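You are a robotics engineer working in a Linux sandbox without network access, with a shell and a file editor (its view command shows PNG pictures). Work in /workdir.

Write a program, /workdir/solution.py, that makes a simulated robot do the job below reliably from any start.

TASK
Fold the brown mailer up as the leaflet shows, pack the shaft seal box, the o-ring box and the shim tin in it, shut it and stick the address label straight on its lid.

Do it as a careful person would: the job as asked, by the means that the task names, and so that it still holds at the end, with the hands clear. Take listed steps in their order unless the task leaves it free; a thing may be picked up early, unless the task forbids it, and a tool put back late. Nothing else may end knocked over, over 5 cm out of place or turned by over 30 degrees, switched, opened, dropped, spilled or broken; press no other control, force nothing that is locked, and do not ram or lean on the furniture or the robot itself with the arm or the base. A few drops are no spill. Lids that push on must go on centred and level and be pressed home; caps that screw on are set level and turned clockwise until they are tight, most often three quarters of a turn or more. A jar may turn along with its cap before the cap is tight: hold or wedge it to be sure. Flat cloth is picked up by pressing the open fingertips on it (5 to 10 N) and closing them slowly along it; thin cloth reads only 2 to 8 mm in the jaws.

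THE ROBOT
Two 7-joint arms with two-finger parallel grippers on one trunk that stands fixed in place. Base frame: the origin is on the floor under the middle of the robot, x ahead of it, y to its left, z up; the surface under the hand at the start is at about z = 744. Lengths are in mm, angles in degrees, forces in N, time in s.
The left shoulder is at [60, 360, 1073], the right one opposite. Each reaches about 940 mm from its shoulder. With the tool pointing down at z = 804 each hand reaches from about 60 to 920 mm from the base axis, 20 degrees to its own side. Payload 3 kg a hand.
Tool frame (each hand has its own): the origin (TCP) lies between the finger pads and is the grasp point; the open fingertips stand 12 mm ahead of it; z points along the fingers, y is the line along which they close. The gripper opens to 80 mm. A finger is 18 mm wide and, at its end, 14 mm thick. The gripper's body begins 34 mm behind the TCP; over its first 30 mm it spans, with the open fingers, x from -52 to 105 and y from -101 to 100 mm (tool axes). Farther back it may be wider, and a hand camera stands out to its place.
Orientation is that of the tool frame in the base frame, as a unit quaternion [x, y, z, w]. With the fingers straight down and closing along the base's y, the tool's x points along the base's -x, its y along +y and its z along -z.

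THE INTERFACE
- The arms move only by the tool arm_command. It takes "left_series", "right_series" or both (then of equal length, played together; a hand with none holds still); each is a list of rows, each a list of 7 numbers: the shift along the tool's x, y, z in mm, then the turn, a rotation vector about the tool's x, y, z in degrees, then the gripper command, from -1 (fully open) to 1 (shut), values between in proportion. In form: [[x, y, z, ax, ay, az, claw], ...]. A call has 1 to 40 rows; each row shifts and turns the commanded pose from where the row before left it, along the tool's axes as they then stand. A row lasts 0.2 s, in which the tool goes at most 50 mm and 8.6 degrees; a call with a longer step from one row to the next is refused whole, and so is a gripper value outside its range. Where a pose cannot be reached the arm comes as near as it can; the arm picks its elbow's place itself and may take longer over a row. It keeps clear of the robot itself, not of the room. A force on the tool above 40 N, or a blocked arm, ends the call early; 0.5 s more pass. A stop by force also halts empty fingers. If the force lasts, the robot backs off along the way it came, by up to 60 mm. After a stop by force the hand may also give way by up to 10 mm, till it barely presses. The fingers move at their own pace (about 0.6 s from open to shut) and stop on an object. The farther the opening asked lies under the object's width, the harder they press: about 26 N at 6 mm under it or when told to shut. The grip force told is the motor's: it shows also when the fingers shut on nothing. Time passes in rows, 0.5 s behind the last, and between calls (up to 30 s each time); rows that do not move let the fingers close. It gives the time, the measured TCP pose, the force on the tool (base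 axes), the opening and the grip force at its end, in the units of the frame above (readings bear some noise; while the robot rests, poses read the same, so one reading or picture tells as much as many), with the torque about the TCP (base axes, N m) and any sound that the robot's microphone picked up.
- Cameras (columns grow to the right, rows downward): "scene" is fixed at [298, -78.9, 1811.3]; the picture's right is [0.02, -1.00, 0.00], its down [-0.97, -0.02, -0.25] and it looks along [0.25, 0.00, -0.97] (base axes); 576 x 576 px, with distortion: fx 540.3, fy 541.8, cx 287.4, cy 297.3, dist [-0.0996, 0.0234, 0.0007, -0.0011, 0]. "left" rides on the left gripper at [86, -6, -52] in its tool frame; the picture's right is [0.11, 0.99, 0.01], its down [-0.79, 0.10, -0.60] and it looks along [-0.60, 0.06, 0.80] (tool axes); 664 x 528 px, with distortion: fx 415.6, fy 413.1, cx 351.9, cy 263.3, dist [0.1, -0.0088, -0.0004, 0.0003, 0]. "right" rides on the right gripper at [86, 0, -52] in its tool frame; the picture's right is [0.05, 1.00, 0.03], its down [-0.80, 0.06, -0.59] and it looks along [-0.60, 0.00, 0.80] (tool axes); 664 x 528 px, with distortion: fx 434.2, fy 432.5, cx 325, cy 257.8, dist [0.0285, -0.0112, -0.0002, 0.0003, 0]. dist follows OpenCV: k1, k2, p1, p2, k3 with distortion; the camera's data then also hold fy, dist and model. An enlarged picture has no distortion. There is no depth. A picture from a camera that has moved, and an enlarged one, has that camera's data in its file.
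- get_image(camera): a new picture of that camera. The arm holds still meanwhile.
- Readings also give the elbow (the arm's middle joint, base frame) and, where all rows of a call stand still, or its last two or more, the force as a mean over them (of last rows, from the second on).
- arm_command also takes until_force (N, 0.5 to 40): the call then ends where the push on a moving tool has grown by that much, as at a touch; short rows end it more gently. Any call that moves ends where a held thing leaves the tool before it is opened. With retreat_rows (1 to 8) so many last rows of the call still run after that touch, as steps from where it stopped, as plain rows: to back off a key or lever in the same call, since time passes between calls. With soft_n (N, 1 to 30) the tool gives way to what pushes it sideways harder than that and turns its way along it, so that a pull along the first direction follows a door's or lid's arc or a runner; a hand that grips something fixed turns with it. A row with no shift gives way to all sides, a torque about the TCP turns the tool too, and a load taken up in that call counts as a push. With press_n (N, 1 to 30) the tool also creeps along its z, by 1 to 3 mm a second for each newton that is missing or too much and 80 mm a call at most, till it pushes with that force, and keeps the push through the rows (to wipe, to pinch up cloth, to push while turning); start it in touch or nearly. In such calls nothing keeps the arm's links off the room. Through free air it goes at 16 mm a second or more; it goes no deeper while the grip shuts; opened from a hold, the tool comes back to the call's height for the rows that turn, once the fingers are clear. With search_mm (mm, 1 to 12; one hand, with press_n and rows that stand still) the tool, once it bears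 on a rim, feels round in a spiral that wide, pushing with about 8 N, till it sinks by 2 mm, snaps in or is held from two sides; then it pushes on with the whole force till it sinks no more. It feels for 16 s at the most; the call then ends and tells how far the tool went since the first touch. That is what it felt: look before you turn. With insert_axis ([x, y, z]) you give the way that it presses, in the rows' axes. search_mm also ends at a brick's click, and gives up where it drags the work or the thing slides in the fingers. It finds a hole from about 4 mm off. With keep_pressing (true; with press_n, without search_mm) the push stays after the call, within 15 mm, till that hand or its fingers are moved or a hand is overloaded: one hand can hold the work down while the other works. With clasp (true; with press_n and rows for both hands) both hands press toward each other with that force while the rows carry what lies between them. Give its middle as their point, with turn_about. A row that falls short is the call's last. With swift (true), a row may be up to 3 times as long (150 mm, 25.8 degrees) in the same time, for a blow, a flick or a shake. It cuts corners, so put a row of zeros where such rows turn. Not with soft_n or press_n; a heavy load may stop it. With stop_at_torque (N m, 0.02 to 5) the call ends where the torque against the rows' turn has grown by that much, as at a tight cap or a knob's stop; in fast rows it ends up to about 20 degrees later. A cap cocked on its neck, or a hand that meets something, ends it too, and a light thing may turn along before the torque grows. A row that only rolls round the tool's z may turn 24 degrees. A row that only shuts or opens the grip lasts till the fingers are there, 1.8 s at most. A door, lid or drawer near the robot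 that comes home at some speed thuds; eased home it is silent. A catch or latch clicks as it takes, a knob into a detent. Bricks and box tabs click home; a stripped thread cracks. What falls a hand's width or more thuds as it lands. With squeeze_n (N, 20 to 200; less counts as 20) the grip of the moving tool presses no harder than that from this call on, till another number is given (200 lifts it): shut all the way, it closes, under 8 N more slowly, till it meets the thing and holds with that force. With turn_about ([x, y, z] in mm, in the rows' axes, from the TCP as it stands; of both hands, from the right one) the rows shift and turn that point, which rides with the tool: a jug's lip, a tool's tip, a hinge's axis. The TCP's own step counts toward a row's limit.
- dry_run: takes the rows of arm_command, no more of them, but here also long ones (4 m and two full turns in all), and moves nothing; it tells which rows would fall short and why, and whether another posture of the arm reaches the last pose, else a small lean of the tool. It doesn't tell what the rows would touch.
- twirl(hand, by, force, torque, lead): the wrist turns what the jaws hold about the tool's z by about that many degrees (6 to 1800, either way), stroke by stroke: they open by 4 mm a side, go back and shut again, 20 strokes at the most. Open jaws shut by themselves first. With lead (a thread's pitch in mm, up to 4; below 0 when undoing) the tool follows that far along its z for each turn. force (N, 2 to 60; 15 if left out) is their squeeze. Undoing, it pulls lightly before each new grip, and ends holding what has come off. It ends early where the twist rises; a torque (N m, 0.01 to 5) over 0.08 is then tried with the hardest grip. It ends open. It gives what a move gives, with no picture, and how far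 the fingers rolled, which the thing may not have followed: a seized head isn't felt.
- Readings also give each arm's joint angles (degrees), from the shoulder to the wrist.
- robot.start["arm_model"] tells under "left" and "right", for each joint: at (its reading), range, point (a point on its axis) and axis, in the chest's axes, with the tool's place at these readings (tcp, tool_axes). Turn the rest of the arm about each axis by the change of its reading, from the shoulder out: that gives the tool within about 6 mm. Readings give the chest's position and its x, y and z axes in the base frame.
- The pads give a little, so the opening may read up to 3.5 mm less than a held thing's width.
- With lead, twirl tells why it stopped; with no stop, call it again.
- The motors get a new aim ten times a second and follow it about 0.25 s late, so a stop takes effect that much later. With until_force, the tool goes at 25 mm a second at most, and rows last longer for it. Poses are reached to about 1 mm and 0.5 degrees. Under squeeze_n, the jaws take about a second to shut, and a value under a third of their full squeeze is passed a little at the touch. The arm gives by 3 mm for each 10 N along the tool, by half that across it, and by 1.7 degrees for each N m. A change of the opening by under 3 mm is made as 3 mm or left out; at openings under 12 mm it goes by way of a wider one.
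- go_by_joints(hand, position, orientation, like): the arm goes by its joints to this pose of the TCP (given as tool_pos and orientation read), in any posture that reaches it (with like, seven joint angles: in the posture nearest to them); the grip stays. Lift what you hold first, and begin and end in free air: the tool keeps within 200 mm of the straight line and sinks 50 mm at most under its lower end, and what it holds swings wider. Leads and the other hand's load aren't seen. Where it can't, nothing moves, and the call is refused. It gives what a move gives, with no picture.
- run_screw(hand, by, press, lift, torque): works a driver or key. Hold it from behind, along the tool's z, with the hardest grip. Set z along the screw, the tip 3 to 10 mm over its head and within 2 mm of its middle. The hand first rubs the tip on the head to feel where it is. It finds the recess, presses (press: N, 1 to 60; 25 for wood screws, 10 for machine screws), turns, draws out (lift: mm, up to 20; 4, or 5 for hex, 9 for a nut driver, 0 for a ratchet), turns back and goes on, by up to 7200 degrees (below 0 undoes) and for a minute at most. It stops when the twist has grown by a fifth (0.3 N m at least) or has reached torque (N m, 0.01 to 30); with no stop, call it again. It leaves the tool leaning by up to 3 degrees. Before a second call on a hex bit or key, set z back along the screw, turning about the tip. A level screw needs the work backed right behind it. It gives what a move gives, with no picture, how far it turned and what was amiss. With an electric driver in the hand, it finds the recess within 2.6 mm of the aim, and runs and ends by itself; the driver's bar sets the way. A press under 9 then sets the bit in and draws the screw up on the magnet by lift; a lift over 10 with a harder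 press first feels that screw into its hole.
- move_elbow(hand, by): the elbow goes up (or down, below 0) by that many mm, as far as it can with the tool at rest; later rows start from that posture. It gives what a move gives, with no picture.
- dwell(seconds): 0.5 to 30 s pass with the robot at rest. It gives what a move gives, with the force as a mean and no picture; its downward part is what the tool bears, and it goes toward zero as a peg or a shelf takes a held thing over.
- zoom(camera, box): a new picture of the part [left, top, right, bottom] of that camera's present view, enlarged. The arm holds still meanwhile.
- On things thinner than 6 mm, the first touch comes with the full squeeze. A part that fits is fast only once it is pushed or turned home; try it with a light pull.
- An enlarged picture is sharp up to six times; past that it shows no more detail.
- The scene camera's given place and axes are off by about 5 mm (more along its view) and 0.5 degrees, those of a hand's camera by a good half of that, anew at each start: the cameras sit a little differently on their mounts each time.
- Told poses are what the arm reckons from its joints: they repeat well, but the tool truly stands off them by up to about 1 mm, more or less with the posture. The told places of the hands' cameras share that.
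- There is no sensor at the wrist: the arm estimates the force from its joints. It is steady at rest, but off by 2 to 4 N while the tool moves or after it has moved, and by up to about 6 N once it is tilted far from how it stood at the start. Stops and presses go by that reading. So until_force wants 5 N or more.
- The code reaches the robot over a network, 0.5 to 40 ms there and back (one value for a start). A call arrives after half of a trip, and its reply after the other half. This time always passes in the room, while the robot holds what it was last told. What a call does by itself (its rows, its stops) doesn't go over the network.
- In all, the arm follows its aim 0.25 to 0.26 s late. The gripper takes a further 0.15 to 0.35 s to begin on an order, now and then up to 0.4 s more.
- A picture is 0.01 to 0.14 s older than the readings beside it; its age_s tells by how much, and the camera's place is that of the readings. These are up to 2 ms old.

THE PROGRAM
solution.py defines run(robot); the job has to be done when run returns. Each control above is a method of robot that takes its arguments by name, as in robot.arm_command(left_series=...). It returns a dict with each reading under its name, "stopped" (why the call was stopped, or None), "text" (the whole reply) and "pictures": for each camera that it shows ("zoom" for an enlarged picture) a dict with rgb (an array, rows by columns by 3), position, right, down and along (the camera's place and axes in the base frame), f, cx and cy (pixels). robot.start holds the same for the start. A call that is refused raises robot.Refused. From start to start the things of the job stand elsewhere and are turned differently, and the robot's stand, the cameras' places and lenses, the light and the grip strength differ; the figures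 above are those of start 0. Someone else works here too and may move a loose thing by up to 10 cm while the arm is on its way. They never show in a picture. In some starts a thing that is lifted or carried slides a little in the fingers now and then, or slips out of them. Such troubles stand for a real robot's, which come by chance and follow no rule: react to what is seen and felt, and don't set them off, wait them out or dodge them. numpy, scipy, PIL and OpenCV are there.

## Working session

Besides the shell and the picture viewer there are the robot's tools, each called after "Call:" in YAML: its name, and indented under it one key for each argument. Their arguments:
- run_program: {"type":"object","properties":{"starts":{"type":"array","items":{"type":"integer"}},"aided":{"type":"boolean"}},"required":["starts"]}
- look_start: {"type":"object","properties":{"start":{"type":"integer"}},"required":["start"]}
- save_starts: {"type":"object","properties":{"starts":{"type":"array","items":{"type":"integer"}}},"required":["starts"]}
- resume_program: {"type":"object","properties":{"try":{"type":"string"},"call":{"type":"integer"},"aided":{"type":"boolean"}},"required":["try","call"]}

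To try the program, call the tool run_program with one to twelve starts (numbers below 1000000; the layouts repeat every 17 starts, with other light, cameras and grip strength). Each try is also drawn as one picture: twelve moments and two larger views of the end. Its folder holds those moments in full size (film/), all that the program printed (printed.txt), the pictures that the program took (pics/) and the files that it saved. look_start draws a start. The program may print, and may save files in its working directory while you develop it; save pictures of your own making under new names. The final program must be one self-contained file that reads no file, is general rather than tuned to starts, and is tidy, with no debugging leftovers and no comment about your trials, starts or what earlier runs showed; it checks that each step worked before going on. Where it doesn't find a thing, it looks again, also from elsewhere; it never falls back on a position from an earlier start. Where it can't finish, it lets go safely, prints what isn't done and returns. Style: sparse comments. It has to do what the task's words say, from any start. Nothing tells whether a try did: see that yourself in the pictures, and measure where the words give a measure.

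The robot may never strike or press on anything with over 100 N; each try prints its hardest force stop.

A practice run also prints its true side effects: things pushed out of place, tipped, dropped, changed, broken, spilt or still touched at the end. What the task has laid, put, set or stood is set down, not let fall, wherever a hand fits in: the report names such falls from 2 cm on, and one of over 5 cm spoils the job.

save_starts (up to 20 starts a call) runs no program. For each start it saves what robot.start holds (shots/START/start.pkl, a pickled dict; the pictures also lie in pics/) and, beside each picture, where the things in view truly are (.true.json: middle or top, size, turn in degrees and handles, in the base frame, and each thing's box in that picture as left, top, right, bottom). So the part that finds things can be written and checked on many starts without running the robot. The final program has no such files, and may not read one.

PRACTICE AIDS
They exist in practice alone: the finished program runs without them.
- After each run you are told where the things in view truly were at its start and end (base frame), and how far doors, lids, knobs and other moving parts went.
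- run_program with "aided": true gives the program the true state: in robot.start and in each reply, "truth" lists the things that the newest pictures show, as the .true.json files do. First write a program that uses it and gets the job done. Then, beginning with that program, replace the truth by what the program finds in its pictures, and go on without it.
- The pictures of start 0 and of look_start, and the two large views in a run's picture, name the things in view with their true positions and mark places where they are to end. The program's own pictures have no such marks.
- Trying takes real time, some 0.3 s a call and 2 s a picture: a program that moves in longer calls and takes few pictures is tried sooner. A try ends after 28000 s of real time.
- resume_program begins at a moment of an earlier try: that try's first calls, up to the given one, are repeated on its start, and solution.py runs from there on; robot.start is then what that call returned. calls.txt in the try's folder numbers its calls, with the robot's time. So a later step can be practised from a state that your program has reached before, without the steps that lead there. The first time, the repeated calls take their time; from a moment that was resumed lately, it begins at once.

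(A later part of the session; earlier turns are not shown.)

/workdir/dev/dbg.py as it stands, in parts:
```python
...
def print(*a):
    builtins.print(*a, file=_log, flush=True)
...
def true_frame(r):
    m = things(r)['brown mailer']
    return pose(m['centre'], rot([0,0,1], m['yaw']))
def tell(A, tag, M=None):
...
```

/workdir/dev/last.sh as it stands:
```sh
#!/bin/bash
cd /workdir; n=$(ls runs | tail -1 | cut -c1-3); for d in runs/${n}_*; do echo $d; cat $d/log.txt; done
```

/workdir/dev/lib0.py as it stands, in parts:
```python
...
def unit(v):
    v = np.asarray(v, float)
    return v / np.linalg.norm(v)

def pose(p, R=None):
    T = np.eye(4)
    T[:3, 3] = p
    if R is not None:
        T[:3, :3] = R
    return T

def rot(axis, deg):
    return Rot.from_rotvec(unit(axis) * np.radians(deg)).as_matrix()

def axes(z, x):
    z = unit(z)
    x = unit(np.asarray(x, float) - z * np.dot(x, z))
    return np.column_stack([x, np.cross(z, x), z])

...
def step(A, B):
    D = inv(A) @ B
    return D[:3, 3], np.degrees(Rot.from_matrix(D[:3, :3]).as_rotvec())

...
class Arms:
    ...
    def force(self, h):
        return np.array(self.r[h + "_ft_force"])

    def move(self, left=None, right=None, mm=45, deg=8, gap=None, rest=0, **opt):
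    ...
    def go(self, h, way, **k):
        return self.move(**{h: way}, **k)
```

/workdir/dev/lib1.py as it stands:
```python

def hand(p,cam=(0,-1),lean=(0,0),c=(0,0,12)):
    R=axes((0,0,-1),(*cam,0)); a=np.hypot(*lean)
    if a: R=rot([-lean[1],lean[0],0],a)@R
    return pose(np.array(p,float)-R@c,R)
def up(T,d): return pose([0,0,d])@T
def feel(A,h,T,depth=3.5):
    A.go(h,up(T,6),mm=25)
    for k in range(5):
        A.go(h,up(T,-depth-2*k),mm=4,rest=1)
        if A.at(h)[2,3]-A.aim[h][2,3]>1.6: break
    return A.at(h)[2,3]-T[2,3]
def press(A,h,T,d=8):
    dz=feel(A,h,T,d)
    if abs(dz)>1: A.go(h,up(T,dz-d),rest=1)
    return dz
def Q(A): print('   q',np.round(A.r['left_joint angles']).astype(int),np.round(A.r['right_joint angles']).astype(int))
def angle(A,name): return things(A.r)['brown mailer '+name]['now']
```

View /workdir/start0/pics/000_scene.png

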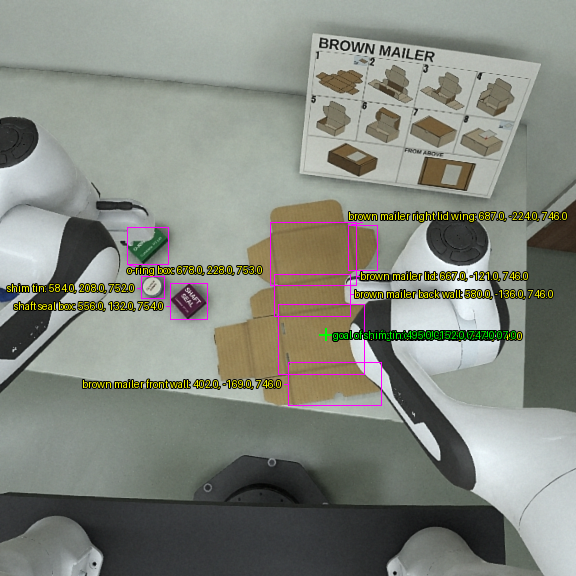

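```bash
cd /workdir && cat > dev/f1.py <<'EOF'

def arc(f,a,b,step=8):
    return [f(x) for x in np.linspace(a,b,1+max(1,int(np.ceil(abs(b-a)/step))))[1:]]
def side(M,s):
    return lambda T: M@np.diag([s,1,1,1.])@T@np.diag([1,s,1,1.])
def crease_back(A):
    M=true_frame(A.r)
    H=hand((5,-45,1.5),(-1,0),(-18,0),(9,0,12))
    n=unit((0.34,0.94,0)); dz=0
    def back(a,d,p=3):
        q=np.array([0,59,0])+rot([1,0,0],a)@(np.array([100,223.3-59,0])+d*n)
        return M@hand(q+[0,0,dz-0.8],(n[1],-n[0]),p*n[:2],(0,-40,12))
    A.move(left=up(M@H,20),right=up(back(0,7),30))
    press(A,'left',M@H,7); tell(A,'press',M)
    dz=feel(A,'right',back(0,7))+0.3
    A.go('right',[back(0,7),back(0,-1.5)],mm=2.5); tell(A,'in',M)
    A.go('right',arc(lambda a:back(a,-1.5),0,10,2)+arc(lambda a:back(a,-1.5),10,70,5),rest=3); tell(A,'top',M)
    A.go('right',arc(lambda a:back(a,np.interp(a,[30,60],[3,-1.5])),70,30,5)+[back(30,15),up(back(30,15),60)]); tell(A,'off',M)
    A.go('left',up(M@H,25))
def front_wall(A):
    M=true_frame(A.r)
    H=lambda p:hand((-5,98,1.5),(-1,0),(-18,p),(9,54,12))
    def scoop(y,z,p,X=55):
        return M@hand((X,y,z),(1,0),(0,-p),(0,40,12))
    def sc(a):
        r=np.interp(a,[20,45],[56,49])
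        return scoop(-59-r*np.cos(np.radians(a)),r*np.sin(np.radians(a)),np.interp(a,[40,80],[28,10]))
    A.move(left=up(M@H(8),45),right=[M@hand((190,20,150),(1,0)),scoop(-135,70,28)])
    A.go('left',up(M@H(8),-4),mm=7,rest=1); tell(A,'press',M)
    A.go('right',[scoop(-135,9,28),scoop(-115,9,28)],mm=15)
    A.go('right',sc(20),mm=5)
    A.go('left',up(M@H(-0.5),-7),deg=1.5,rest=1); tell(A,'flat',M)
    A.go('right',arc(sc,20,72),rest=1); tell(A,'up',M)
    M=true_frame(A.r)
    def grip(a, r=48, X=55, out=0):
        a=np.radians(a); d=np.array([0,-np.cos(a),np.sin(a)])
        return M@pose(np.array([X,-59,0])+r*d, axes(-d,(1,0,0))@rot([0,1,0],-out))
    A.go('right',grip(68,out=10)@pose([0,-38.5,0])); tell(A,'along',M)
    for g in (60,40,20,0):
        A.go('right',grip(68,out=10)@pose([0,-max(0,g/2-1.5),0]),gap=g)
    A.go('right',A.aim['right'],rest=2); tell(A,'pinch',M); Q(A)
    A.go('left',[up(M@H(0),100),M@hand((-230,0,150),(-1,0))]); tell(A,'free',M)
    A.go('right',arc(lambda a:grip(a,out=np.interp(a,[68,90],[10,0])),68,128), rest=2); tell(A,'over',M); Q(A)
    A.r=A.robot.dwell(seconds=6)
    A.go('right',arc(grip,128,76)); tell(A,'back',M)
    A.go('right',grip(76),gap=40,rest=3); A.go('right',grip(76,120)); tell(A,'done',M)
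def back_wall(A):
    M=true_frame(A.r); M[2,3]=A.z0
    H=hand((-15,-10,1.5),(0,-1),(0,0))
    def back(a,d=None):
        yaw=np.interp(a,[20,80],[20,0]); n=rot([0,0,1],-yaw)@[0,1,0]; o=np.array([n[1],-n[0],0])
        d=-np.interp(a,[20,60],[4.5,13]) if d is None else d
        q=np.array([0,59,0])+rot([1,0,0],a)@(np.array([106,221-59+d,-1.5]))
        return M@hand(q,o[:2],np.interp(a,[20,90],[12,0])*n[:2]+np.interp(a,[20,80],[4,15])*o[:2],(0,-40,12))
    A.move(left=up(M@H,110),right=up(back(25,25),50),gap=80)
    press(A,'left',M@H,7); tell(A,'press',M)
    M=true_frame(A.r)
    A.go('right',[back(1.5,10),back(1.5)],mm=20); tell(A,'under',M)
    a0=1.5
    for a in (30,60,95):
        A.go('right',arc(back,a0,a,6),rest=1); tell(A,'a%d'%a,M); a0=a
    Q(A)
    A.go('right',arc(back,95,42,6)+[back(42,12),up(back(42,12),60)]); tell(A,'off',M)
EOF
cat > dev/e13.py <<'EOF'
def run(robot):
    A = Arms(robot); A.z0=true_frame(A.r)[2,3]
    crease_back(A); front_wall(A); back_wall(A)
EOF
cat > dev/b.sh <<'EOF'
#!/bin/bash
cd /workdir; cat dev/lib0.py dev/dbg.py dev/lib1.py dev/f?.py dev/e13.py > solution.py; python3 -m py_compile solution.py
EOF
chmod +x dev/b.sh; dev/b.sh
```

```text
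(no output)
```

Call:
resume_program:
  try: "019_start14"
  call: 5
  aided: true

```text
start 14: the program ran to its end; ended at 78 s after 35 calls; force stops 1, the hardest at 40 N; side effects: so mailer is still touched; picture: runs/026_start14/film.png
truly, at the start (base frame, mm): brown mailer middle [509.0, -57.0, 746.0], turned -81.0 degrees; shaft seal box middle [648.0, 323.0, 754.0], turned 12.0 degrees; brown mailer inside top [512.0, -56.0, 747.0], turned -81.0 degrees; o-ring box middle [796.0, 110.0, 752.0], turned 170.0 degrees; shim tin middle [636.0, 228.0, 753.0], turned 161.0 degrees; address label middle [618.0, -300.0, 819.0], turned -106.0 degrees; label feeder middle [656.0, -311.0, 782.0], turned -106.0 degrees; brown mailer right inner wall middle [539.0, -249.0, 746.0], turned to 0.0 degrees (shut 90.0, open 0.0); brown mailer right wall top middle [533.0, -215.0, 746.0], turned to 0.0 degrees (shut 90.0, open 0.0); brown mailer right outer wall middle [528.0, -180.0, 746.0], turned to -0.0 degrees (shut 90.0, open 0.0); brown mailer right back ear middle [615.0, -158.0, 746.0], turned to 0.0 degrees (shut 90.0, open 0.0); brown mailer right front ear middle [439.0, -186.0, 746.0], turned to -0.0 degrees (shut 90.0, open 0.0); brown mailer right lid wing middle [703.0, -133.0, 746.0], turned to 0.0 degrees (shut 90.0, open 0.0); brown mailer back wall middle [598.0, -43.0, 746.0], turned to -0.0 degrees (shut 90.0, open 0.0); brown mailer left inner wall middle [478.0, 135.0, 746.0], turned to 0.0 degrees (shut 90.0, open 0.0); brown mailer front wall middle [419.0, -71.0, 746.0], turned to 0.0 degrees (shut 90.0, open 0.0)
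truly, at the end (base frame, mm): brown mailer middle [520.0, -5.0, 746.0], turned -85.0 degrees; shaft seal box middle [648.0, 323.0, 754.0], turned 12.0 degrees; brown mailer inside top [524.0, -5.0, 747.0], turned -85.0 degrees; o-ring box middle [799.0, 117.0, 752.0], turned 171.0 degrees; shim tin middle [636.0, 228.0, 753.0], turned 161.0 degrees; brown mailer front wall middle [430.0, -13.0, 746.0], turned to 0.2 degrees (shut 90.0, open 0.0); brown mailer back wall middle [611.0, 3.0, 747.0], turned to 1.3 degrees (shut 90.0, open 0.0); brown mailer left outer wall middle [510.0, 119.0, 746.0], turned to 0.3 degrees (shut 90.0, open 0.0); brown mailer left front ear middle [421.0, 103.0, 746.0], turned to -0.0 degrees (shut 90.0, open 0.0); brown mailer right outer wall middle [531.0, -130.0, 746.0], turned to 0.2 degrees (shut 90.0, open 0.0); brown mailer left back ear middle [599.0, 118.0, 746.0], turned to 0.0 degrees (shut 90.0, open 0.0); brown mailer left wall top middle [507.0, 154.0, 746.0], turned to -0.0 degrees (shut 90.0, open 0.0); brown mailer right front ear middle [441.0, -128.0, 746.0], turned to 0.1 degrees (shut 90.0, open 0.0); brown mailer right back ear middle [619.0, -113.0, 746.0], turned to 0.0 degrees (shut 90.0, open 0.0); brown mailer right wall top middle [534.0, -164.0, 746.0], turned to -0.0 degrees (shut 90.0, open 0.0); brown mailer left inner wall middle [504.0, 188.0, 746.0], turned to -0.0 degrees (shut 90.0, open 0.0)
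truly, parts that move: brown mailer right inner wall turns from 90 (shut) to 0 (open) degrees: 0 at the start, 0 to 0 on the way, 0 at the end; brown mailer right wall top turns from 90 (shut) to 0 (open) degrees: 0 at the start, 0 to 0 on the way, -0 at the end; brown mailer right outer wall turns from 90 (shut) to 0 (open) degrees: -0 at the start, -0 to 0.5 on the way, 0.2 at the end; brown mailer right back ear turns from 90 (shut) to 0 (open) degrees: 0 at the start, 0 to 0 on the way, 0 at the end; brown mailer right front ear turns from 90 (shut) to 0 (open) degrees: -0 at the start, -0 to 0.1 on the way, 0.1 at the end; brown mailer right lid wing turns from 90 (shut) to 0 (open) degrees: 0 at the start, 0 to 0.9 on the way, 0.4 at the end; brown mailer back wall turns from 90 (shut) to 0 (open) degrees: -0 at the start, -0 to 6 on the way, 1.3 at the end; brown mailer left inner wall turns from 90 (shut) to 0 (open) degrees: 0 at the start, 0 to 0 on the way, -0 at the end
```

```bash
cd /workdir && dev/last.sh
```

```text
runs/026_start14
press t13 M[518 -5 746] y-85 t0 | l[13.5 -44.8 4.1] f[-4 -4 18] g80 r[89.3 190.8 30.7] f[-2 0 1] g80 |
in t17 M[518 -5 746] y-85 t0 | l[13.5 -44.8 4.1] f[-4 -4 18] g80 r[87. 185.9 1.4] f[1 7 1] g80 |
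top t22 M[518 -6 746] y-85 t0 | l[13.5 -44.8 4.1] f[-4 -4 18] g80 r[85.9 76.7 154. ] f[1 1 1] g80 | B=3
off t24 M[518 -6 746] y-85 t0 | l[13.5 -44.8 4.1] f[-3 -3 16] g80 r[91.2 175.2 149.2] f[-1 0 0] g80 | B=3 wR=1
press t30 M[518 -5 749] y-85 t3 | l[2.6 45.4 9.9] f[-2 -4 8] g80 r[55.4 -100.7 88.8] f[-1 0 1] g80 | B=3
flat t35 M[523 -5 746] y-85 t0 | l[3.3 47.5 4.2] f[-5 0 16] g80 r[54.8 -77.1 38.2] f[-1 0 0] g80 |
up t37 M[523 -5 746] y-85 t0 | l[3. 47.4 4.2] f[-6 0 17] g80 r[54.7 -35.9 56. ] f[-1 -1 -1] g80 |
along t38 M[523 -5 746] y-85 t0 | l[2.6 42.4 4.2] f[-7 0 17] g80 r[53.3 -37.3 48.4] f[-1 -2 -2] g80 |
pinch t44 M[523 -6 746] y-85 t0 | l[2.7 42.4 4.2] f[-6 1 17] g80 r[52.7 -72.5 34.3] f[-1 0 -1] g0 |
   q [  3  45  28 116 -17  14 -47] [ 66  31 -35 146 -40 -22 -17]
free t46 M[522 -6 746] y-85 t1 | l[-229.8 -0. 149.3] f[1 -1 -1] g80 r[52.9 -72.3 34.1] f[0 -2 -1] g0 | B=1
over t50 M[522 -6 746] y-85 t1 | l[-230.2 0.3 149.2] f[-2 -1 1] g80 r[54.7 -38. 29. ] f[1 -1 0] g0 | B=1
   q [-24   2  41 144  -3  34 -66] [  0  48  33 101  -8  72 -59]
back t58 M[522 -6 746] y-85 t1 | l[-230.2 0.4 149.1] f[-2 -1 2] g80 r[54.2 -68.2 35.4] f[-2 0 0] g0 | B=1
done t61 M[522 -6 746] y-85 t1 | l[-230.2 0.9 148.8] f[-2 -1 0] g80 r[55.7 -85.3 104.2] f[0 0 -1] g40 |
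press t67 M[522 -6 746] y-85 t0 | l[-14.4 -9.5 1.4] f[-5 -5 17] g80 r[93.5 191. 135.5] f[0 -1 -1] g80 | B=1 wR=1
STOP stopped in row 8 (left hand): the force on the tool passed its limit at 40 N (the readings are from after the stop); the commanded pose is now the measured one
under t69 M[519 -4 746] y-85 t0 | l[-14.1 -9.9 1.6] f[-1 -1 1] g80 r[93.2 183.6 10.4] f[0 -1 0] g80 | B=2 lid=-1
a30 t71 M[519 -5 746] y-85 t0 | l[-14.1 -10. 1.7] f[0 0 0] g80 r[95.6 156. 84.5] f[0 -1 0] g80 | B=2 lid=-1
a60 t73 M[520 -5 746] y-85 t0 | l[-13.8 -9.9 1.7] f[-1 -1 1] g80 r[102.4 94.8 132.8] f[0 -1 1] g80 | B=2
a95 t75 M[520 -5 746] y-85 t0 | l[-14. -9.8 1.6] f[-1 -1 0] g80 r[106.5 7.9 149.5] f[0 0 -1] g80 | B=2
   q [ 17  38  20 119 -27  27  61] [-13  14  38 133  11  32 -81]
off t78 M[520 -5 746] y-85 t0 | l[-13.9 -9.8 1.7] f[-1 -2 1] g80 r[98.2 151. 181.6] f[-2 -1 0] g80 | B=1
```

```bash
cd /workdir && for n in 019 020 021 022 023 024 025; do echo == $n; cut -c1-170 runs/${n}_*/log.txt | head -14; done; sed -n 1,60p dev/e12.py
```

```text
== 019
0.10000000000002274
press      t6 M[509, -57, 746] y-81 t0 | l[ 0.6 30.3  1.6] f[-5.1 -4.6 10.6] g80 r[ 280.  -103.8  242.7] f[-0.3 -1.8  1.6] g80 |  
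drag       t7 M[518, -6, 746] y-85 t0 | l[-56.9  50.9   1.4] f[ 1.7 -2.3  9.3] g80 r[ 280.2 -103.8  242.6] f[-0.6 -1.4  1.4] g80 |  
up         t8 M[518, -5, 746] y-85 t0 | l[-12.8  33.1  46.7] f[-1.7 -1.8 -0.6] g80 r[337.7 -97.2 242.5] f[-1.  -1.4  1.7] g80 |  
   q [ -1  44  33 118 -11  13 -52] [ 32  19   3 144 -12  14 -48]
above      t10 M[518, -5, 746] y-85 t0 | l[ 3.2 49.9 25.2] f[-0.3 -0.9  1.2] g80 r[ 70.1 -87.4  41.8] f[ 0.2 -1.3 -0.1] g80 |  
-0.19766559554466312
press      t13 M[518, -6, 746] y-85 t0 | l[ 3.2 50.3  4.7] f[-5.  -4.5 17. ] g80 r[ 70.1 -87.3  42.1] f[-0.9 -0.3  0.4] g80 |  
-0.16102755288291065
felt       t15 M[518, -6, 746] y-85 t0 | l[ 3.2 50.4  4.7] f[-4.6 -4.3 16.8] g80 r[ 68.9 -86.7   1.8] f[-1.8 -1.7  6.5] g80 |  
hover      t16 M[518, -6, 746] y-85 t0 | l[ 3.2 50.4  4.7] f[-4.6 -4.1 16.5] g80 r[ 69.6 -86.8   2.1] f[-0.6 -0.6  1.3] g80 |  
in         t17 M[521, -6, 746] y-85 t0 | l[ 3.1 52.3  4.7] f[-3.3  0.9 14.4] g80 r[ 70.3 -79.3   2.1] f[ 0.6 -7.3  1.5] g80 |  
a4         t19 M[521, -6, 746] y-85 t0 | l[ 3.3 52.8  4.7] f[-2.3  2.3 13.5] g80 r[ 70.7 -78.7   9.2] f[-0.3 -3.3 -0.4] g80 | F=3 
a8         t20 M[521, -6, 746] y-85 t0 | l[ 3.3 53.   4.8] f[-2.5  2.3 13.9] g80 r[ 70.3 -76.8  19.1] f[-1.4 -0.2 -1.4] g80 | F=1 
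== 020
   q [  0  44  32 118 -12  12 -51] [ 32  19   3 144 -12  14 -48]
above      t10 M[518, -5, 746] y-85 t0 | l[13.6 44.7 24.8] f[-0.5 -1.5  1.7] g80 r[ 69.7 -88.2  42.5] f[-0.1 -1.1  0.3] g80 |  
-0.19766559554466312
press      t13 M[518, -5, 746] y-85 t0 | l[14.3 44.8  4.7] f[-5.7 -6.4 26.2] g80 r[ 70.  -88.5  42.8] f[-1.6 -1.   0.4] g80 |  
-0.36102755288284244
felt       t15 M[518, -5, 746] y-85 t0 | l[14.3 44.8  4.7] f[-5.5 -6.2 25.9] g80 r[ 69.2 -88.5   1.6] f[-0.3 -1.   6.6] g80 |  
in 59.0    t17 M[518, -5, 746] y-85 t0 | l[14.4 44.9  4.7] f[-5.5 -6.1 25.9] g80 r[ 69.5 -82.    2.2] f[-0.5 -5.   1.5] g80 |  
a20        t20 M[519, -6, 746] y-85 t0 | l[14.2 45.6  4.6] f[-3.5 -5.9 25.7] g80 r[ 70.2 -76.4  22.2] f[-0.3 -0.1 -1.1] g80 | F=1 
in 57.5    t24 M[519, -6, 746] y-85 t0 | l[14.2 46.1  4.6] f[-2.8 -4.2 24.6] g80 r[ 70.6 -80.3   1.9] f[ 0.1 -8.4  3. ] g80 | F=1 
a20        t26 M[521, -6, 746] y-85 t0 | l[14.3 47.5  4.6] f[-3.2 -1.9 24.7] g80 r[ 70.5 -74.4  21. ] f[-0.5 -1.3 -0.9] g80 |  
in 56.0    t29 M[521, -6, 746] y-85 t0 | l[14.3 47.6  4.6] f[-2.9 -1.4 24.3] g80 r[ 70.4 -78.7   1.7] f[-0.2 -7.8  3.3] g80 |  
a20        t31 M[521, -6, 746] y-84 t0 | l[14.3 48.   4.6] f[-3.  -1.1 24.1] g80 r[ 69.8 -72.7  20.1] f[-1.2  0.4  0. ] g80 |  
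in 54.5    t34 M[521, -6, 746] y-84 t0 | l[14.3 48.   4.6] f[-2.6 -0.6 23.5] g80 r[ 69.7 -77.7   1.4] f[ 0.3 -7.3  5.6] g80 |  
a20        t36 M[522, -5, 746] y-84 t0 | l[13.8 48.   4.5] f[-3.1  0.4 24. ] g80 r[ 70.2 -71.5  19.9] f[-0.3 -0.8 -0.7] g80 |  
== 021
   q [ 20  34  18 121 -22  28 -29] [ 26  71   0  43   1  69 -69]
above      t11 M[518, -5, 746] y-85 t0 | l[ -0.2 -24.9  21.2] f[-1.4 -1.5  1.1] g80 r[ 26.7 244.6  47.9] f[-1.1 -0.4  1.2] g80 |  ['right hand out of reach, approached as
-0.10000000000002274
press      t14 M[518, -5, 746] y-85 t0 | l[  0.1 -24.1   1.4] f[-6.5 -4.3 17.4] g80 r[ 26.8 244.7  48.2] f[-1.1  0.5  0.5] g80 |  
3.023007333227315
felt       t16 M[518, -5, 746] y-85 t0 | l[  0.1 -24.1   1.4] f[-6.5 -4.3 17.5] g80 r[ 26.2 244.2   4. ] f[-0.8 -0.3  0.4] g80 |  
in 232.0   t19 M[518, -5, 746] y-85 t0 | l[  0.1 -24.1   1.4] f[-6.4 -4.1 17.3] g80 r[ 26.4 236.7  10.6] f[-0.  -2.5  1. ] g80 |  
a15        t22 M[518, -5, 746] y-85 t0 | l[  0.1 -24.1   1.4] f[-6.4 -4.3 17.7] g80 r[ 26.5 229.1  71. ] f[-0.3  0.8  0.1] g80 |  
in 231.0   t25 M[518, -6, 746] y-85 t0 | l[  0.2 -24.1   1.4] f[-6.1 -4.  17.4] g80 r[ 26.  236.   10.9] f[0.1 1.8 0.2] g80 |  
a15        t28 M[518, -6, 746] y-85 t0 | l[  0.2 -24.    1.4] f[-6.2 -4.2 17.5] g80 r[ 26.5 228.2  70.7] f[ 0.2 -1.2  0.9] g80 |  
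in 230.0   t31 M[518, -6, 746] y-85 t0 | l[  0.2 -24.    1.4] f[-6.1 -4.  17.3] g80 r[ 26.2 234.5  11.5] f[-0.5  0.2 -1.5] g80 |  
a15        t34 M[518, -6, 746] y-85 t0 | l[  0.2 -24.    1.4] f[-5.7 -3.6 16.6] g80 r[ 26.3 226.8  70.2] f[-0.7  0.5  0.1] g80 |  
in 229.0   t38 M[518, -6, 746] y-85 t0 | l[  0.3 -24.    1.4] f[-6.  -3.9 17.3] g80 r[ 26.5 234.1  11.3] f[-0.6 -0.7 -0.4] g80 |  
a15        t41 M[518, -6, 746] y-85 t0 | l[  0.3 -24.    1.4] f[-5.9 -3.8 17.3] g80 r[ 26.5 226.1  70. ] f[-0.3 -1.3  0.3] g80 |  
== 022
SHORT ['right hand out of reach, approached as far as the arm can: row 12 (row 12: the arm is stretched; short by 7.0 mm and 0.0 degrees)']
   q [  6  38  30 128 -14   7 -43] [ 26  79   0  30   1  75 -69]
above t12 M[518 -5 746] y-85 t0 | l[18.8 -25.1 24.6] f[-2 0 2] g80 r[28.6 252.7 42.4] f[-1 0 1] g80 |
-0.05449273936199006
press t14 M[518 -5 746] y-85 t0 | l[18.8 -24.2 4.5] f[-4 -5 18] g80 r[28.9 253. 43.3] f[-1 0 -1] g80 |
SHORT ['right hand out of reach, approached as far as the arm can: row 1 (row 1: the arm is stretched; short by 10.0 mm and 0.0 degrees)']
SHORT ['right hand out of reach, approached as far as the arm can: row 3 (row 3: the arm is stretched; short by 5.0 mm and 0.0 degrees)']
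SHORT ['right hand out of reach, approached as far as the arm can: row 3 (row 3: the arm is stretched; short by 5.0 mm and 0.0 degrees)']
SHORT ['right hand out of reach, approached as far as the arm can: row 2 (row 2: the arm is stretched; short by 4.0 mm and 0.0 degrees)']
SHORT ['right hand out of reach, approached as far as the arm can: row 2 (row 2: the arm is stretched; short by 4.0 mm and 0.0 degrees)']
SHORT ['right hand out of reach, approached as far as the arm can: row 2 (row 2: the arm is stretched; short by 5.0 mm and 0.0 degrees)']
10.023007333227316
felt t20 M[518 -6 746] y-85 t0 | l[18.8 -24.2 4.5] f[-4 -5 18] g80 r[28.4 250.5 11. ] f[1 1 0] g80 |
SHORT ['right hand out of reach, approached as far as the arm can: row 1 (row 1: the arm is stretched; short by 9.0 mm and 0.0 degrees)']
== 023
   q [  7  37  29 128 -14   8 -42] [ 24  51  -2  82   4  50 -55]
above t11 M[518 -5 746] y-85 t0 | l[14.2 -25.5 24.4] f[-1 -1 1] g80 r[88.4 190.9 41.6] f[0 0 1] g80 |
-0.1938311449163166
press t13 M[518 -5 746] y-85 t0 | l[13.6 -24.5 4.1] f[-5 -5 18] g80 r[88.6 190.7 40.6] f[-2 0 0] g80 |
-0.2769926667726395
felt t15 M[518 -5 746] y-85 t0 | l[13.6 -24.5 4.1] f[-4 -4 17] g80 r[88.3 191.6 0.7] f[0 -3 5] g80 |
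in -1.5 t18 M[518 -5 746] y-85 t0 | l[13.7 -24.5 4. ] f[-5 -5 18] g80 r[87.3 186.1 1.1] f[2 6 -1] g80 |
a15 t20 M[518 -6 746] y-85 t0 | l[13.7 -24.5 4. ] f[-5 -5 18] g80 r[87. 180.1 43.5] f[1 7 1] g80 | B=9 lid=9 wR=5
a30 t22 M[518 -6 746] y-85 t0 | l[13.7 -24.5 4.1] f[-5 -5 18] g80 r[87. 163.1 82.9] f[1 6 1] g80 | B=20 lid=15 wR=5
a45 t24 M[518 -6 746] y-85 t0 | l[13.7 -24.5 4.1] f[-5 -5 18] g80 r[86.9 137.8 116.8] f[2 4 2] g80 | B=33 lid=17 wR=4
a60 t25 M[518 -6 746] y-85 t0 | l[13.7 -24.5 4.1] f[-4 -5 18] g80 r[86.7 103.3 143.9] f[2 4 3] g80 | B=48 lid=17 wR=4
down t28 M[518 -6 746] y-85 t0 | l[13.7 -24.5 4.1] f[-4 -5 17] g80 r[87.2 182.1 43.9] f[0 -1 1] g80 | B=14 lid=3 wR=1
off t29 M[518 -6 746] y-85 t0 | l[13.7 -24.5 4.1] f[-4 -5 17] g80 r[90.7 189.9 106.1] f[0 -1 -1] g80 | B=14 lid=3 wR=1
== 024
   q [ -1  44  34 116 -13  21 -50] [100  29 -59 158 -20 -25 -23]
above t33 M[518 -5 746] y-85 t0 | l[3.2 41.1 25.8] f[-1 0 1] g80 r[50.7 -97.9 88.7] f[-2 -1 0] g80 | B=14 lid=3
press t35 M[519 -6 749] y-85 t3 | l[3.3 42.1 5.7] f[-6 -9 25] g79 r[50.5 -98.6 89. ] f[-2 0 0] g80 | B=3 lid=3 Lo=1 Ro=1
in t37 M[519 -6 749] y-85 t3 | l[3.5 42.4 5.7] f[-4 -8 25] g79 r[50.4 -80.3 39.6] f[-2 0 -1] g80 | B=3 lid=3 Lo=1 Ro=1
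   q [  1  46  31 116 -14  17 -49] [ 89  40 -49 152 -21 -31 -20]
a0 t39 M[519 -6 749] y-85 t3 | l[3.5 42.4 5.7] f[-4 -8 25] g79 r[50.3 -79.8 46.2] f[-1 0 -2] g80 | B=3 lid=3 Lo=1 Ro=1
a8 t40 M[519 -6 749] y-85 t3 | l[3.6 42.5 5.7] f[-4 -7 24] g79 r[50.6 -76.6 53.9] f[-2 1 0] g80 | B=3 lid=3 Lo=1 Ro=1
a16 t41 M[519 -6 749] y-85 t3 | l[3.6 42.5 5.7] f[-4 -8 25] g79 r[50.8 -72.7 60.2] f[-2 -2 -1] g80 | B=3 lid=3 Lo=1 Ro=1
a25 t43 M[519 -6 749] y-85 t3 | l[3.6 42.5 5.7] f[-4 -8 24] g79 r[50.3 -67.7 66.4] f[-1 0 -1] g80 | B=3 lid=3 Lo=1 Ro=1
a45 t44 M[519 -6 749] y-85 t3 | l[3.6 42.6 5.6] f[-4 -8 25] g79 r[50.4 -52.7 76.1] f[-3 0 -1] g80 | B=3 lid=3 Lo=1 Ro=1
a65 t46 M[519 -6 749] y-85 t3 | l[3.6 42.6 5.6] f[-4 -8 25] g79 r[49.6 -34.2 76. ] f[-1 -2 -1] g80 | B=3 lid=3 Lo=1 Ro=1
a80 t48 M[519 -6 749] y-85 t3 | l[3.7 42.7 5.6] f[-4 -8 25] g79 r[49.4 -19.6 72.9] f[1 -2 -1] g80 | B=3 lid=3 Lo=1 Ro=1
back t49 M[519 -6 749] y-85 t3 | l[3.5 42.6 5.4] f[-3 -8 25] g79 r[49.8 -61.8 61.2] f[-2 0 0] g80 | B=3 lid=3 Lo=1 Ro=1
free t50 M[519 -6 749] y-85 t3 | l[2.5 41.2 16.1] f[0 0 1] g80 r[49.9 -61.6 60.3] f[-1 0 0] g80 | B=7 lid=3 Lo=1 Ro=1
== 025
press t13 M[518 -5 746] y-85 t0 | l[13.5 -44.8 4.1] f[-4 -4 18] g80 r[89.3 190.8 30.7] f[-2 0 1] g80 |
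in t17 M[518 -5 746] y-85 t0 | l[13.5 -44.8 4.1] f[-4 -4 18] g80 r[87. 185.9 1.4] f[1 7 1] g80 |
top t22 M[518 -5 746] y-85 t0 | l[13.5 -44.9 4.1] f[-4 -4 18] g80 r[86.7 78.2 156.9] f[3 4 6] g80 | B=59 lid=15 wR=4
off t24 M[518 -6 746] y-85 t0 | l[13.5 -44.8 4.1] f[-4 -4 17] g80 r[91.6 175.5 149.8] f[-1 -1 0] g80 | B=20 lid=2 wR=1
   q [ -6  42  39 114 -10  29 -52] [ 63  13 -28 145 -92   8  31]
above t28 M[518 -5 746] y-85 t0 | l[2.5 44.8 56.3] f[-3 0 1] g80 r[55. -100. 88.8] f[-1 0 0] g80 | B=20 lid=2 wR=1
press t30 M[519 -5 757] y-85 t10 | l[2.8 44.9 10.1] f[-2 -3 9] g80 r[55. -100.3 89.4] f[-2 -1 1] g80 | B=10 lid=2
in t32 M[519 -5 757] y-85 t10 | l[2.8 44.9 10. ] f[-3 -3 9] g80 r[54.7 -80. 28. ] f[-1 -2 0] g80 | B=10 lid=2
   q [ -3  48  35 113 -13  24 -52] [  58   26  -24  134 -113    5   56]
under t33 M[519 -5 757] y-85 t10 | l[2.8 45. 10.1] f[-2 -3 9] g80 r[55. -77.4 38.3] f[-1 -2 0] g80 | B=10 lid=2
flat t35 M[521 -7 746] y-84 t0 | l[3.9 46.4 4.3] f[-3 0 17] g80 r[54.9 -77.3 38.2] f[-1 -2 -3] g80 | F=21 lid=2 Lo=1 Ro=1
a35 t36 M[522 -7 746] y-84 t0 | l[3.5 47.2 4. ] f[-5 1 17] g80 r[55. -68.8 49.3] f[0 -9 -1] g80 | F=35 lid=2
a55 t37 M[523 -7 746] y-84 t0 | l[3.5 47.5 4. ] f[-5 1 17] g80 r[53.9 -51.5 55.6] f[-2 -4 -1] g80 | F=53 lid=2
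a80 t39 M[523 -7 746] y-83 t0 | l[3.5 47.5 4. ] f[-4 1 17] g80 r[54. -29.3 56.7] f[-2 -4 1] g80 | F=76 lid=2
def run(robot):
    A = Arms(robot)
    M=true_frame(A.r)
    H=hand((5,-25,1.5),(-1,0),(-18,0),(9,0,12))
    n=unit((0.34,0.94,0))
    def back(a,d,p,dz=0):
        q=np.array([0,59,0])+rot([1,0,0],a)@(np.array([100,223.3-59,0])+d*n)
        return M@hand(q+[0,0,dz-0.8],(n[1],-n[0]),p*n[:2],(0,-40,12))
    A.move(left=up(M@H,20),right=up(back(0,7,3),40)); Q(A); tell(A,'above',M)
    print(press(A,'left',M@H,7)); tell(A,'press',M)
    dz=feel(A,'right',back(0,7,3))+0.3; print(dz); tell(A,'felt',M)
    for r in (-1.5,-2.5,-3.5,-4.5,-6):
        A.go('right',back(0,7,3,dz))
        A.go('right',back(0,r,3,dz),mm=2.5,rest=1); tell(A,'in %.1f'%r,M)
        A.go('right',[back(b,r,3,dz) for b in np.linspace(0,15,10)[1:]],rest=1); tell(A,'a15',M)
        if angle(A,'back wall')>5: break
        A.go('right',back(15,12,3,dz))
    else: return
    for a in (30,45,60):
        A.go('right',[back(b,r,3,dz) for b in np.linspace(a-15,a,6)[1:]],rest=1); tell(A,'a%d'%a,M)
    A.go('right',[back(b,np.interp(b,[15,60],[3,r]),3,dz) for b in np.linspace(60,15,10)[1:]],rest=1); tell(A,'down',M)
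    A.go('right',[back(15,12,3),up(back(15,12,3),60)]); tell(A,'off',M)
```

```bash
cd /workdir && cat > dev/e13.py <<'EOF'
def run(robot):
    A = Arms(robot); A.z0=true_frame(A.r)[2,3]
    A.go('right',hand((400,-400,1000),(-1,0)))
    H=hand((0,40,1.5),(0,-1))
    def drag(d,dx,dy,dyaw,mm,deg=3,**k):
        M=true_frame(A.r); A.go('left',up(M@H,8)); A.go('left',up(M@H,-d),mm=5,rest=1)
        f0=A.force('left')
        G=pose(M[:3,3]+[dx,dy,0],rot([0,0,1],dyaw)@M[:3,:3])
        A.go('left',up(G@H,-d),mm=mm,deg=deg,**k); f1=A.force('left')
        A.go('left',up(G@H,10)); N=true_frame(A.r)
        print(d,(dx,dy,dyaw),mm,k,'f',f0,f1,'err',N[:2,3]-G[:2,3],round(step(G,N)[1][2]),'t',A.r['time'])
    drag(2,-60,0,0,6); drag(2,60,0,0,6)
    drag(4,-60,0,0,6); drag(4,60,0,0,6)
    drag(2,-60,0,0,20); drag(4,60,0,0,20)
    drag(3,-50,0,-20,6); drag(3,0,0,20,6,6)
    drag(1,0,-40,0,6,press_n=5); drag(1,0,40,0,6,press_n=8)
EOF
dev/b.sh
```

```text
(no output)
```

Call:
resume_program:
  try: "019_start14"
  call: 5
  aided: true

```text
start 14: the program ran to its end; ended at 62 s after 41 calls; force stops 1, the hardest at 40 N; side effects: the hand isn't clear of so mailer; picture: runs/027_start14/film.png
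truly, at the start (base frame, mm): brown mailer middle [509.0, -57.0, 746.0], turned -81.0 degrees; shaft seal box middle [648.0, 323.0, 754.0], turned 12.0 degrees; brown mailer inside top [512.0, -56.0, 747.0], turned -81.0 degrees; o-ring box middle [796.0, 110.0, 752.0], turned 170.0 degrees; shim tin middle [636.0, 228.0, 753.0], turned 161.0 degrees; address label middle [618.0, -300.0, 819.0], turned -106.0 degrees; label feeder middle [656.0, -311.0, 782.0], turned -106.0 degrees; brown mailer right inner wall middle [539.0, -249.0, 746.0], turned to 0.0 degrees (shut 90.0, open 0.0); brown mailer right wall top middle [533.0, -215.0, 746.0], turned to 0.0 degrees (shut 90.0, open 0.0); brown mailer right outer wall middle [528.0, -180.0, 746.0], turned to -0.0 degrees (shut 90.0, open 0.0); brown mailer right back ear middle [615.0, -158.0, 746.0], turned to 0.0 degrees (shut 90.0, open 0.0); brown mailer right front ear middle [439.0, -186.0, 746.0], turned to -0.0 degrees (shut 90.0, open 0.0); brown mailer right lid wing middle [703.0, -133.0, 746.0], turned to 0.0 degrees (shut 90.0, open 0.0); brown mailer back wall middle [598.0, -43.0, 746.0], turned to -0.0 degrees (shut 90.0, open 0.0); brown mailer left inner wall middle [478.0, 135.0, 746.0], turned to 0.0 degrees (shut 90.0, open 0.0); brown mailer front wall middle [419.0, -71.0, 746.0], turned to 0.0 degrees (shut 90.0, open 0.0)
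truly, at the end (base frame, mm): brown mailer middle [466.0, -7.0, 746.0], turned -84.0 degrees; shaft seal box middle [648.0, 323.0, 754.0], turned 12.0 degrees; o-ring box middle [800.0, 117.0, 752.0], turned 166.0 degrees; shim tin middle [636.0, 228.0, 753.0], turned 161.0 degrees; address label middle [618.0, -300.0, 819.0], turned -106.0 degrees; brown mailer back wall middle [556.0, 2.0, 746.0], turned to -0.0 degrees (shut 90.0, open 0.0); brown mailer left back ear middle [543.0, 118.0, 746.0], turned to 0.1 degrees (shut 90.0, open 0.0); brown mailer left outer wall middle [454.0, 118.0, 746.0], turned to 0.0 degrees (shut 90.0, open 0.0); brown mailer front wall middle [376.0, -15.0, 746.0], turned to 0.0 degrees (shut 90.0, open 0.0); brown mailer lid middle [645.0, 11.0, 746.0], turned to -0.0 degrees (shut 90.0, open 0.0); brown mailer right back ear middle [566.0, -114.0, 746.0], turned to 0.0 degrees (shut 90.0, open 0.0); brown mailer left wall top middle [450.0, 152.0, 746.0], turned to 0.0 degrees (shut 90.0, open 0.0); brown mailer right outer wall middle [478.0, -131.0, 746.0], turned to 0.0 degrees (shut 90.0, open 0.0); brown mailer left front ear middle [366.0, 100.0, 746.0], turned to 0.0 degrees (shut 90.0, open 0.0); brown mailer left lid wing middle [635.0, 116.0, 746.0], turned to 0.0 degrees (shut 90.0, open 0.0); brown mailer left inner wall middle [447.0, 187.0, 746.0], turned to 0.0 degrees (shut 90.0, open 0.0)
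truly, parts that move: brown mailer right inner wall turns from 90 (shut) to 0 (open) degrees: 0 at the start, 0 to 0 on the way, 0 at the end; brown mailer right wall top turns from 90 (shut) to 0 (open) degrees: 0 at the start, 0 to 0 on the way, 0 at the end; brown mailer right outer wall turns from 90 (shut) to 0 (open) degrees: -0 at the start, -0 to -0 on the way, 0 at the end; brown mailer right back ear turns from 90 (shut) to 0 (open) degrees: 0 at the start, 0 to 0 on the way, 0 at the end; brown mailer right front ear turns from 90 (shut) to 0 (open) degrees: -0 at the start, -0 to 0.1 on the way, 0.1 at the end; brown mailer right lid wing turns from 90 (shut) to 0 (open) degrees: 0 at the start, 0 to 0 on the way, 0 at the end; brown mailer back wall turns from 90 (shut) to 0 (open) degrees: -0 at the start, -0 to -0 on the way, -0 at the end; brown mailer left inner wall turns from 90 (shut) to 0 (open) degrees: 0 at the start, 0 to 0 on the way, 0 at the end
```

```bash
cd /workdir && dev/last.sh
```

```text
runs/027_start14
2 (-60, 0, 0) 6 {} f [-1.7  2.   4.2] [2.2 2.6 7.2] err [27. -3.] 0 t 18.5
2 (60, 0, 0) 6 {} f [-1.9  0.9  5.1] [-3.4  0.6  3.3] err [-31.   0.] 1 t 24.0
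4 (-60, 0, 0) 6 {} f [-3.4  4.   8.7] [2.4 2.2 7.5] err [20. -2.] 0 t 29.6
4 (60, 0, 0) 6 {} f [-2.5  2.   8.1] [-4.6  0.  11.6] err [-21.   0.] 0 t 34.9
2 (-60, 0, 0) 20 {} f [-1.6  1.1  5.4] [0.8 1.3 4.8] err [32. -1.] 2 t 38.6
STOP stopped in row 3 (left hand): the force on the tool passed its limit at 40 N (the readings are from after the stop); the commanded pose is now the measured one
4 (60, 0, 0) 20 {} f [-3.5  2.5  8. ] [-1.2  1.4  2.7] err [-46.  -2.] 1 t 42.5
3 (-50, 0, -20) 6 {} f [-2.7  3.   7.1] [1.4 1.2 6. ] err [22. -6.] 15 t 47.9
3 (0, 0, 20) 6 {} f [-3.2  2.5  6.3] [0.5 0.3 6. ] err [-7.  4.] -18 t 52.2
1 (0, -40, 0) 6 {'press_n': 5} f [-1.8 -0.6  2.9] [-2.   4.6  4.8] err [ 0. 25.] 0 t 57.2
1 (0, 40, 0) 6 {'press_n': 8} f [-2.4  0.3  3.6] [-1.2 -1.5  7.4] err [  2. -17.] 0 t 61.7
```

```bash
cd /workdir && cat > dev/e13.py <<'EOF'
def run(robot):
    A = Arms(robot); A.z0=true_frame(A.r)[2,3]
    def trial(s,d0,d1,p,zt,top=12,st=2):
        w,h=('right','left')[::s]
        M=true_frame(A.r); S=side(M,s)
        H=S(hand((5,-45,1.5),(-1,0),(-18,0),(9,0,12)))
        n=unit((0.34,0.94,0)); dz=0
        def back(a,d):
            q=np.array([0,59,0])+rot([1,0,0],a)@(np.array([100,223.3-59,0])+d*n)
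            return S(hand(q+[0,0,dz],(n[1],-n[0]),p*n[:2],(0,-40,12)))
        A.move(**{h:up(H,20),w:up(back(0,7),30)})
        A.go(h,up(H,4)); A.go(h,up(H,-7),mm=5)
        dz=feel(A,w,up(back(0,7),-1))-1+zt
        a0=angle(A,'back wall')
        A.go(w,[back(a0,7),back(a0,d0)]+arc(lambda a:back(a0+a,np.interp(a,[0,10],[d0,d1])),0,top,st),mm=6 if st>2 else 3,rest=2); tell(A,str((s,d0,d1,p,zt,a0,round(dz,1))),M)
        A.go(w,[back(top,14),up(back(top,14),20),up(back(top,-25),20),up(back(0,-25),4)]); A.go(w,up(back(0,-25),0),mm=3,rest=15); A.go(w,up(back(0,-25),40))
        A.go(h,up(H,25))
    trial(1,-2,-5,0,0.6)
    trial(1,-2,-5,3,0.6)
    trial(1,-1,-4,0,0.6)
    trial(1,-3,-8,0,0.6)
    trial(1,-2,-5,0,0.6,st=4)
    trial(1,-2,-5,0,0.6,top=60)
EOF
dev/b.sh
```

```text
(no output)
```

Call:
resume_program:
  try: "019_start14"
  call: 5
  aided: true

```text
start 14: the program ran to its end; ended at 117 s after 61 calls; force stops 0; side effects: none; picture: runs/028_start14/film.png
truly, at the start (base frame, mm): brown mailer middle [509.0, -57.0, 746.0], turned -81.0 degrees; shaft seal box middle [648.0, 323.0, 754.0], turned 12.0 degrees; brown mailer inside top [512.0, -56.0, 747.0], turned -81.0 degrees; o-ring box middle [796.0, 110.0, 752.0], turned 170.0 degrees; shim tin middle [636.0, 228.0, 753.0], turned 161.0 degrees; address label middle [618.0, -300.0, 819.0], turned -106.0 degrees; label feeder middle [656.0, -311.0, 782.0], turned -106.0 degrees; brown mailer right inner wall middle [539.0, -249.0, 746.0], turned to 0.0 degrees (shut 90.0, open 0.0); brown mailer right wall top middle [533.0, -215.0, 746.0], turned to 0.0 degrees (shut 90.0, open 0.0); brown mailer right outer wall middle [528.0, -180.0, 746.0], turned to -0.0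 degrees (shut 90.0, open 0.0); brown mailer right back ear middle [615.0, -158.0, 746.0], turned to 0.0 degrees (shut 90.0, open 0.0); brown mailer right front ear middle [439.0, -186.0, 746.0], turned to -0.0 degrees (shut 90.0, open 0.0); brown mailer right lid wing middle [703.0, -133.0, 746.0], turned to 0.0 degrees (shut 90.0, open 0.0); brown mailer back wall middle [598.0, -43.0, 746.0], turned to -0.0 degrees (shut 90.0, open 0.0); brown mailer left inner wall middle [478.0, 135.0, 746.0], turned to 0.0 degrees (shut 90.0, open 0.0); brown mailer front wall middle [419.0, -71.0, 746.0], turned to 0.0 degrees (shut 90.0, open 0.0)
truly, at the end (base frame, mm): brown mailer middle [517.0, -5.0, 746.0], turned -85.0 degrees; shaft seal box middle [648.0, 323.0, 754.0], turned 12.0 degrees; o-ring box middle [797.0, 113.0, 752.0], turned 170.0 degrees; shim tin middle [636.0, 228.0, 753.0], turned 161.0 degrees; address label middle [618.0, -300.0, 819.0], turned -106.0 degrees; brown mailer front wall middle [427.0, -13.0, 746.0], turned to -0.0 degrees (shut 90.0, open 0.0); brown mailer right lid wing middle [705.0, -96.0, 746.0], turned to 0.0 degrees (shut 90.0, open 0.0); brown mailer lid middle [696.0, 9.0, 746.0], turned to 0.0 degrees (shut 90.0, open 0.0); brown mailer right back ear middle [616.0, -114.0, 746.0], turned to 0.0 degrees (shut 90.0, open 0.0); brown mailer back wall middle [608.0, 2.0, 746.0], turned to -0.0 degrees (shut 90.0, open 0.0); brown mailer right front ear middle [438.0, -128.0, 746.0], turned to 0.0 degrees (shut 90.0, open 0.0); brown mailer right outer wall middle [527.0, -130.0, 746.0], turned to 0.0 degrees (shut 90.0, open 0.0); brown mailer tuck flap middle [781.0, 16.0, 746.0], turned to 0.3 degrees (shut 90.0, open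 0.0); brown mailer left front ear middle [419.0, 103.0, 746.0], turned to 0.0 degrees (shut 90.0, open 0.0); brown mailer left outer wall middle [507.0, 119.0, 746.0], turned to 0.0 degrees (shut 90.0, open 0.0); brown mailer right wall top middle [530.0, -165.0, 746.0], turned to -0.0 degrees (shut 90.0, open 0.0)
truly, parts that move: brown mailer right inner wall turns from 90 (shut) to 0 (open) degrees: 0 at the start, 0 to 0 on the way, 0 at the end; brown mailer right wall top turns from 90 (shut) to 0 (open) degrees: 0 at the start, 0 to 0 on the way, -0 at the end; brown mailer right outer wall turns from 90 (shut) to 0 (open) degrees: -0 at the start, -0 to -0 on the way, 0 at the end; brown mailer right back ear turns from 90 (shut) to 0 (open) degrees: 0 at the start, 0 to 0 on the way, 0 at the end; brown mailer right front ear turns from 90 (shut) to 0 (open) degrees: -0 at the start, -0 to -0 on the way, 0 at the end; brown mailer right lid wing turns from 90 (shut) to 0 (open) degrees: 0 at the start, 0 to 5.1 on the way, 0 at the end; brown mailer back wall turns from 90 (shut) to 0 (open) degrees: -0 at the start, -0 to 6.3 on the way, -0 at the end; brown mailer left inner wall turns from 90 (shut) to 0 (open) degrees: 0 at the start, 0 to 0 on the way, 0 at the end
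```

```bash
cd /workdir && dev/last.sh
```

```text
runs/028_start14
(1 -2 -5 0 0.6 -0.0 np.float64(1.2)) t20 M[518 -5 746] y-85 t0 | l[13.7 -45.2 4.2] f[-4 -3 17] g80 r[84.6 176.6 33.6] f[-1 0 0] g80 |
(1 -2 -5 3 0.6 -0.0 np.float64(-0.8)) t36 M[518 -5 746] y-85 t0 | l[13.8 -45.6 4. ] f[-4 -7 17] g80 r[87.8 180.8 35.5] f[4 10 0] g80 | B=6 lid=8 wR=5
(1 -1 -4 0 0.6 -0.0 np.float64(1.2)) t52 M[518 -5 746] y-85 t0 | l[14.2 -44.7 4.1] f[-4 -4 18] g80 r[85.5 177.3 33.1] f[0 1 0] g80 |
(1 -3 -8 0 0.6 -0.0 np.float64(1.1)) t69 M[517 -5 746] y-85 t0 | l[14.2 -44.6 4.1] f[-4 -6 18] g80 r[83.7 173.6 32.4] f[-1 -1 0] g80 |
(1 -2 -5 0 0.6 -0.0 np.float64(1.0)) t83 M[518 -5 746] y-85 t0 | l[14.7 -44.6 4.2] f[-4 -2 19] g80 r[84.9 176.7 33.6] f[1 -1 0] g80 |
(1 -2 -5 0 0.6 -0.0 np.float64(1.2)) t110 M[517 -5 746] y-85 t0 | l[14.6 -45. 4.1] f[-4 -5 17] g80 r[84.8 101.5 138.6] f[-3 -1 0] g80 |
```

```bash
cd /workdir && cat > dev/e13.py <<'EOF'
def run(robot):
    A = Arms(robot); A.z0=true_frame(A.r)[2,3]
    def trial(s,d0,d1,p,zt,top=12,st=2,face=0):
        w,h=('right','left')[::s]
        M=true_frame(A.r); S=side(M,s)
        H=S(hand((5,-45,1.5),(-1,0),(-18,0),(9,0,12)))
        n=unit((0.34,0.94,0)); dz=0
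        def back(a,d):
            q=np.array([0,59,0])+rot([1,0,0],a)@(np.array([100,223.3-59,0])+d*n)
            if face: return S(hand(q+[0,0,dz],n[:2],p*n[:2],(-9,0,12)))
            return S(hand(q+[0,0,dz],(n[1],-n[0]),p*n[:2],(0,-40,12)))
        A.move(**{h:up(H,20),w:up(back(0,7),30)},gap={h:80,w:0 if face else 80})
        A.go(h,up(H,4)); A.go(h,up(H,-7),mm=5)
        dz=feel(A,w,up(back(0,7),-1))-1+zt
        a0=angle(A,'back wall')
        A.go(w,[back(a0,7),back(a0,d0)]+arc(lambda a:back(a0+a,np.interp(a,[0,10],[d0,d1])),0,top,st),mm=6 if st>2 else 3,rest=2); tell(A,str((s,d0,d1,p,zt,a0,round(float(dz),1))),M)
        A.go(w,[back(top,14),up(back(top,14),20),up(back(top,-25),20),up(back(0,-25),4)]); A.go(w,up(back(0,-25),0),mm=3,rest=15); A.go(w,up(back(0,-25),40))
        A.go(h,up(H,25))
    trial(1,-2,-5,3,0.6)
    trial(1,-0.5,-3.5,3,0.6)
    trial(1,-3.5,-6.5,3,0.6)
    trial(1,-2,-5,3,0.6,st=4)
    trial(1,-2,-5,3,0.1,st=4)
    trial(1,-2,-5,2,0.5,face=1)
    trial(1,-2,-5,0,0.5,face=1)
    trial(1,-2,-5,2,0.5,face=1,st=4)
    trial(1,-2,-5,3,0.5,top=60,st=4)
EOF
dev/b.sh
```

```text
(no output)
```

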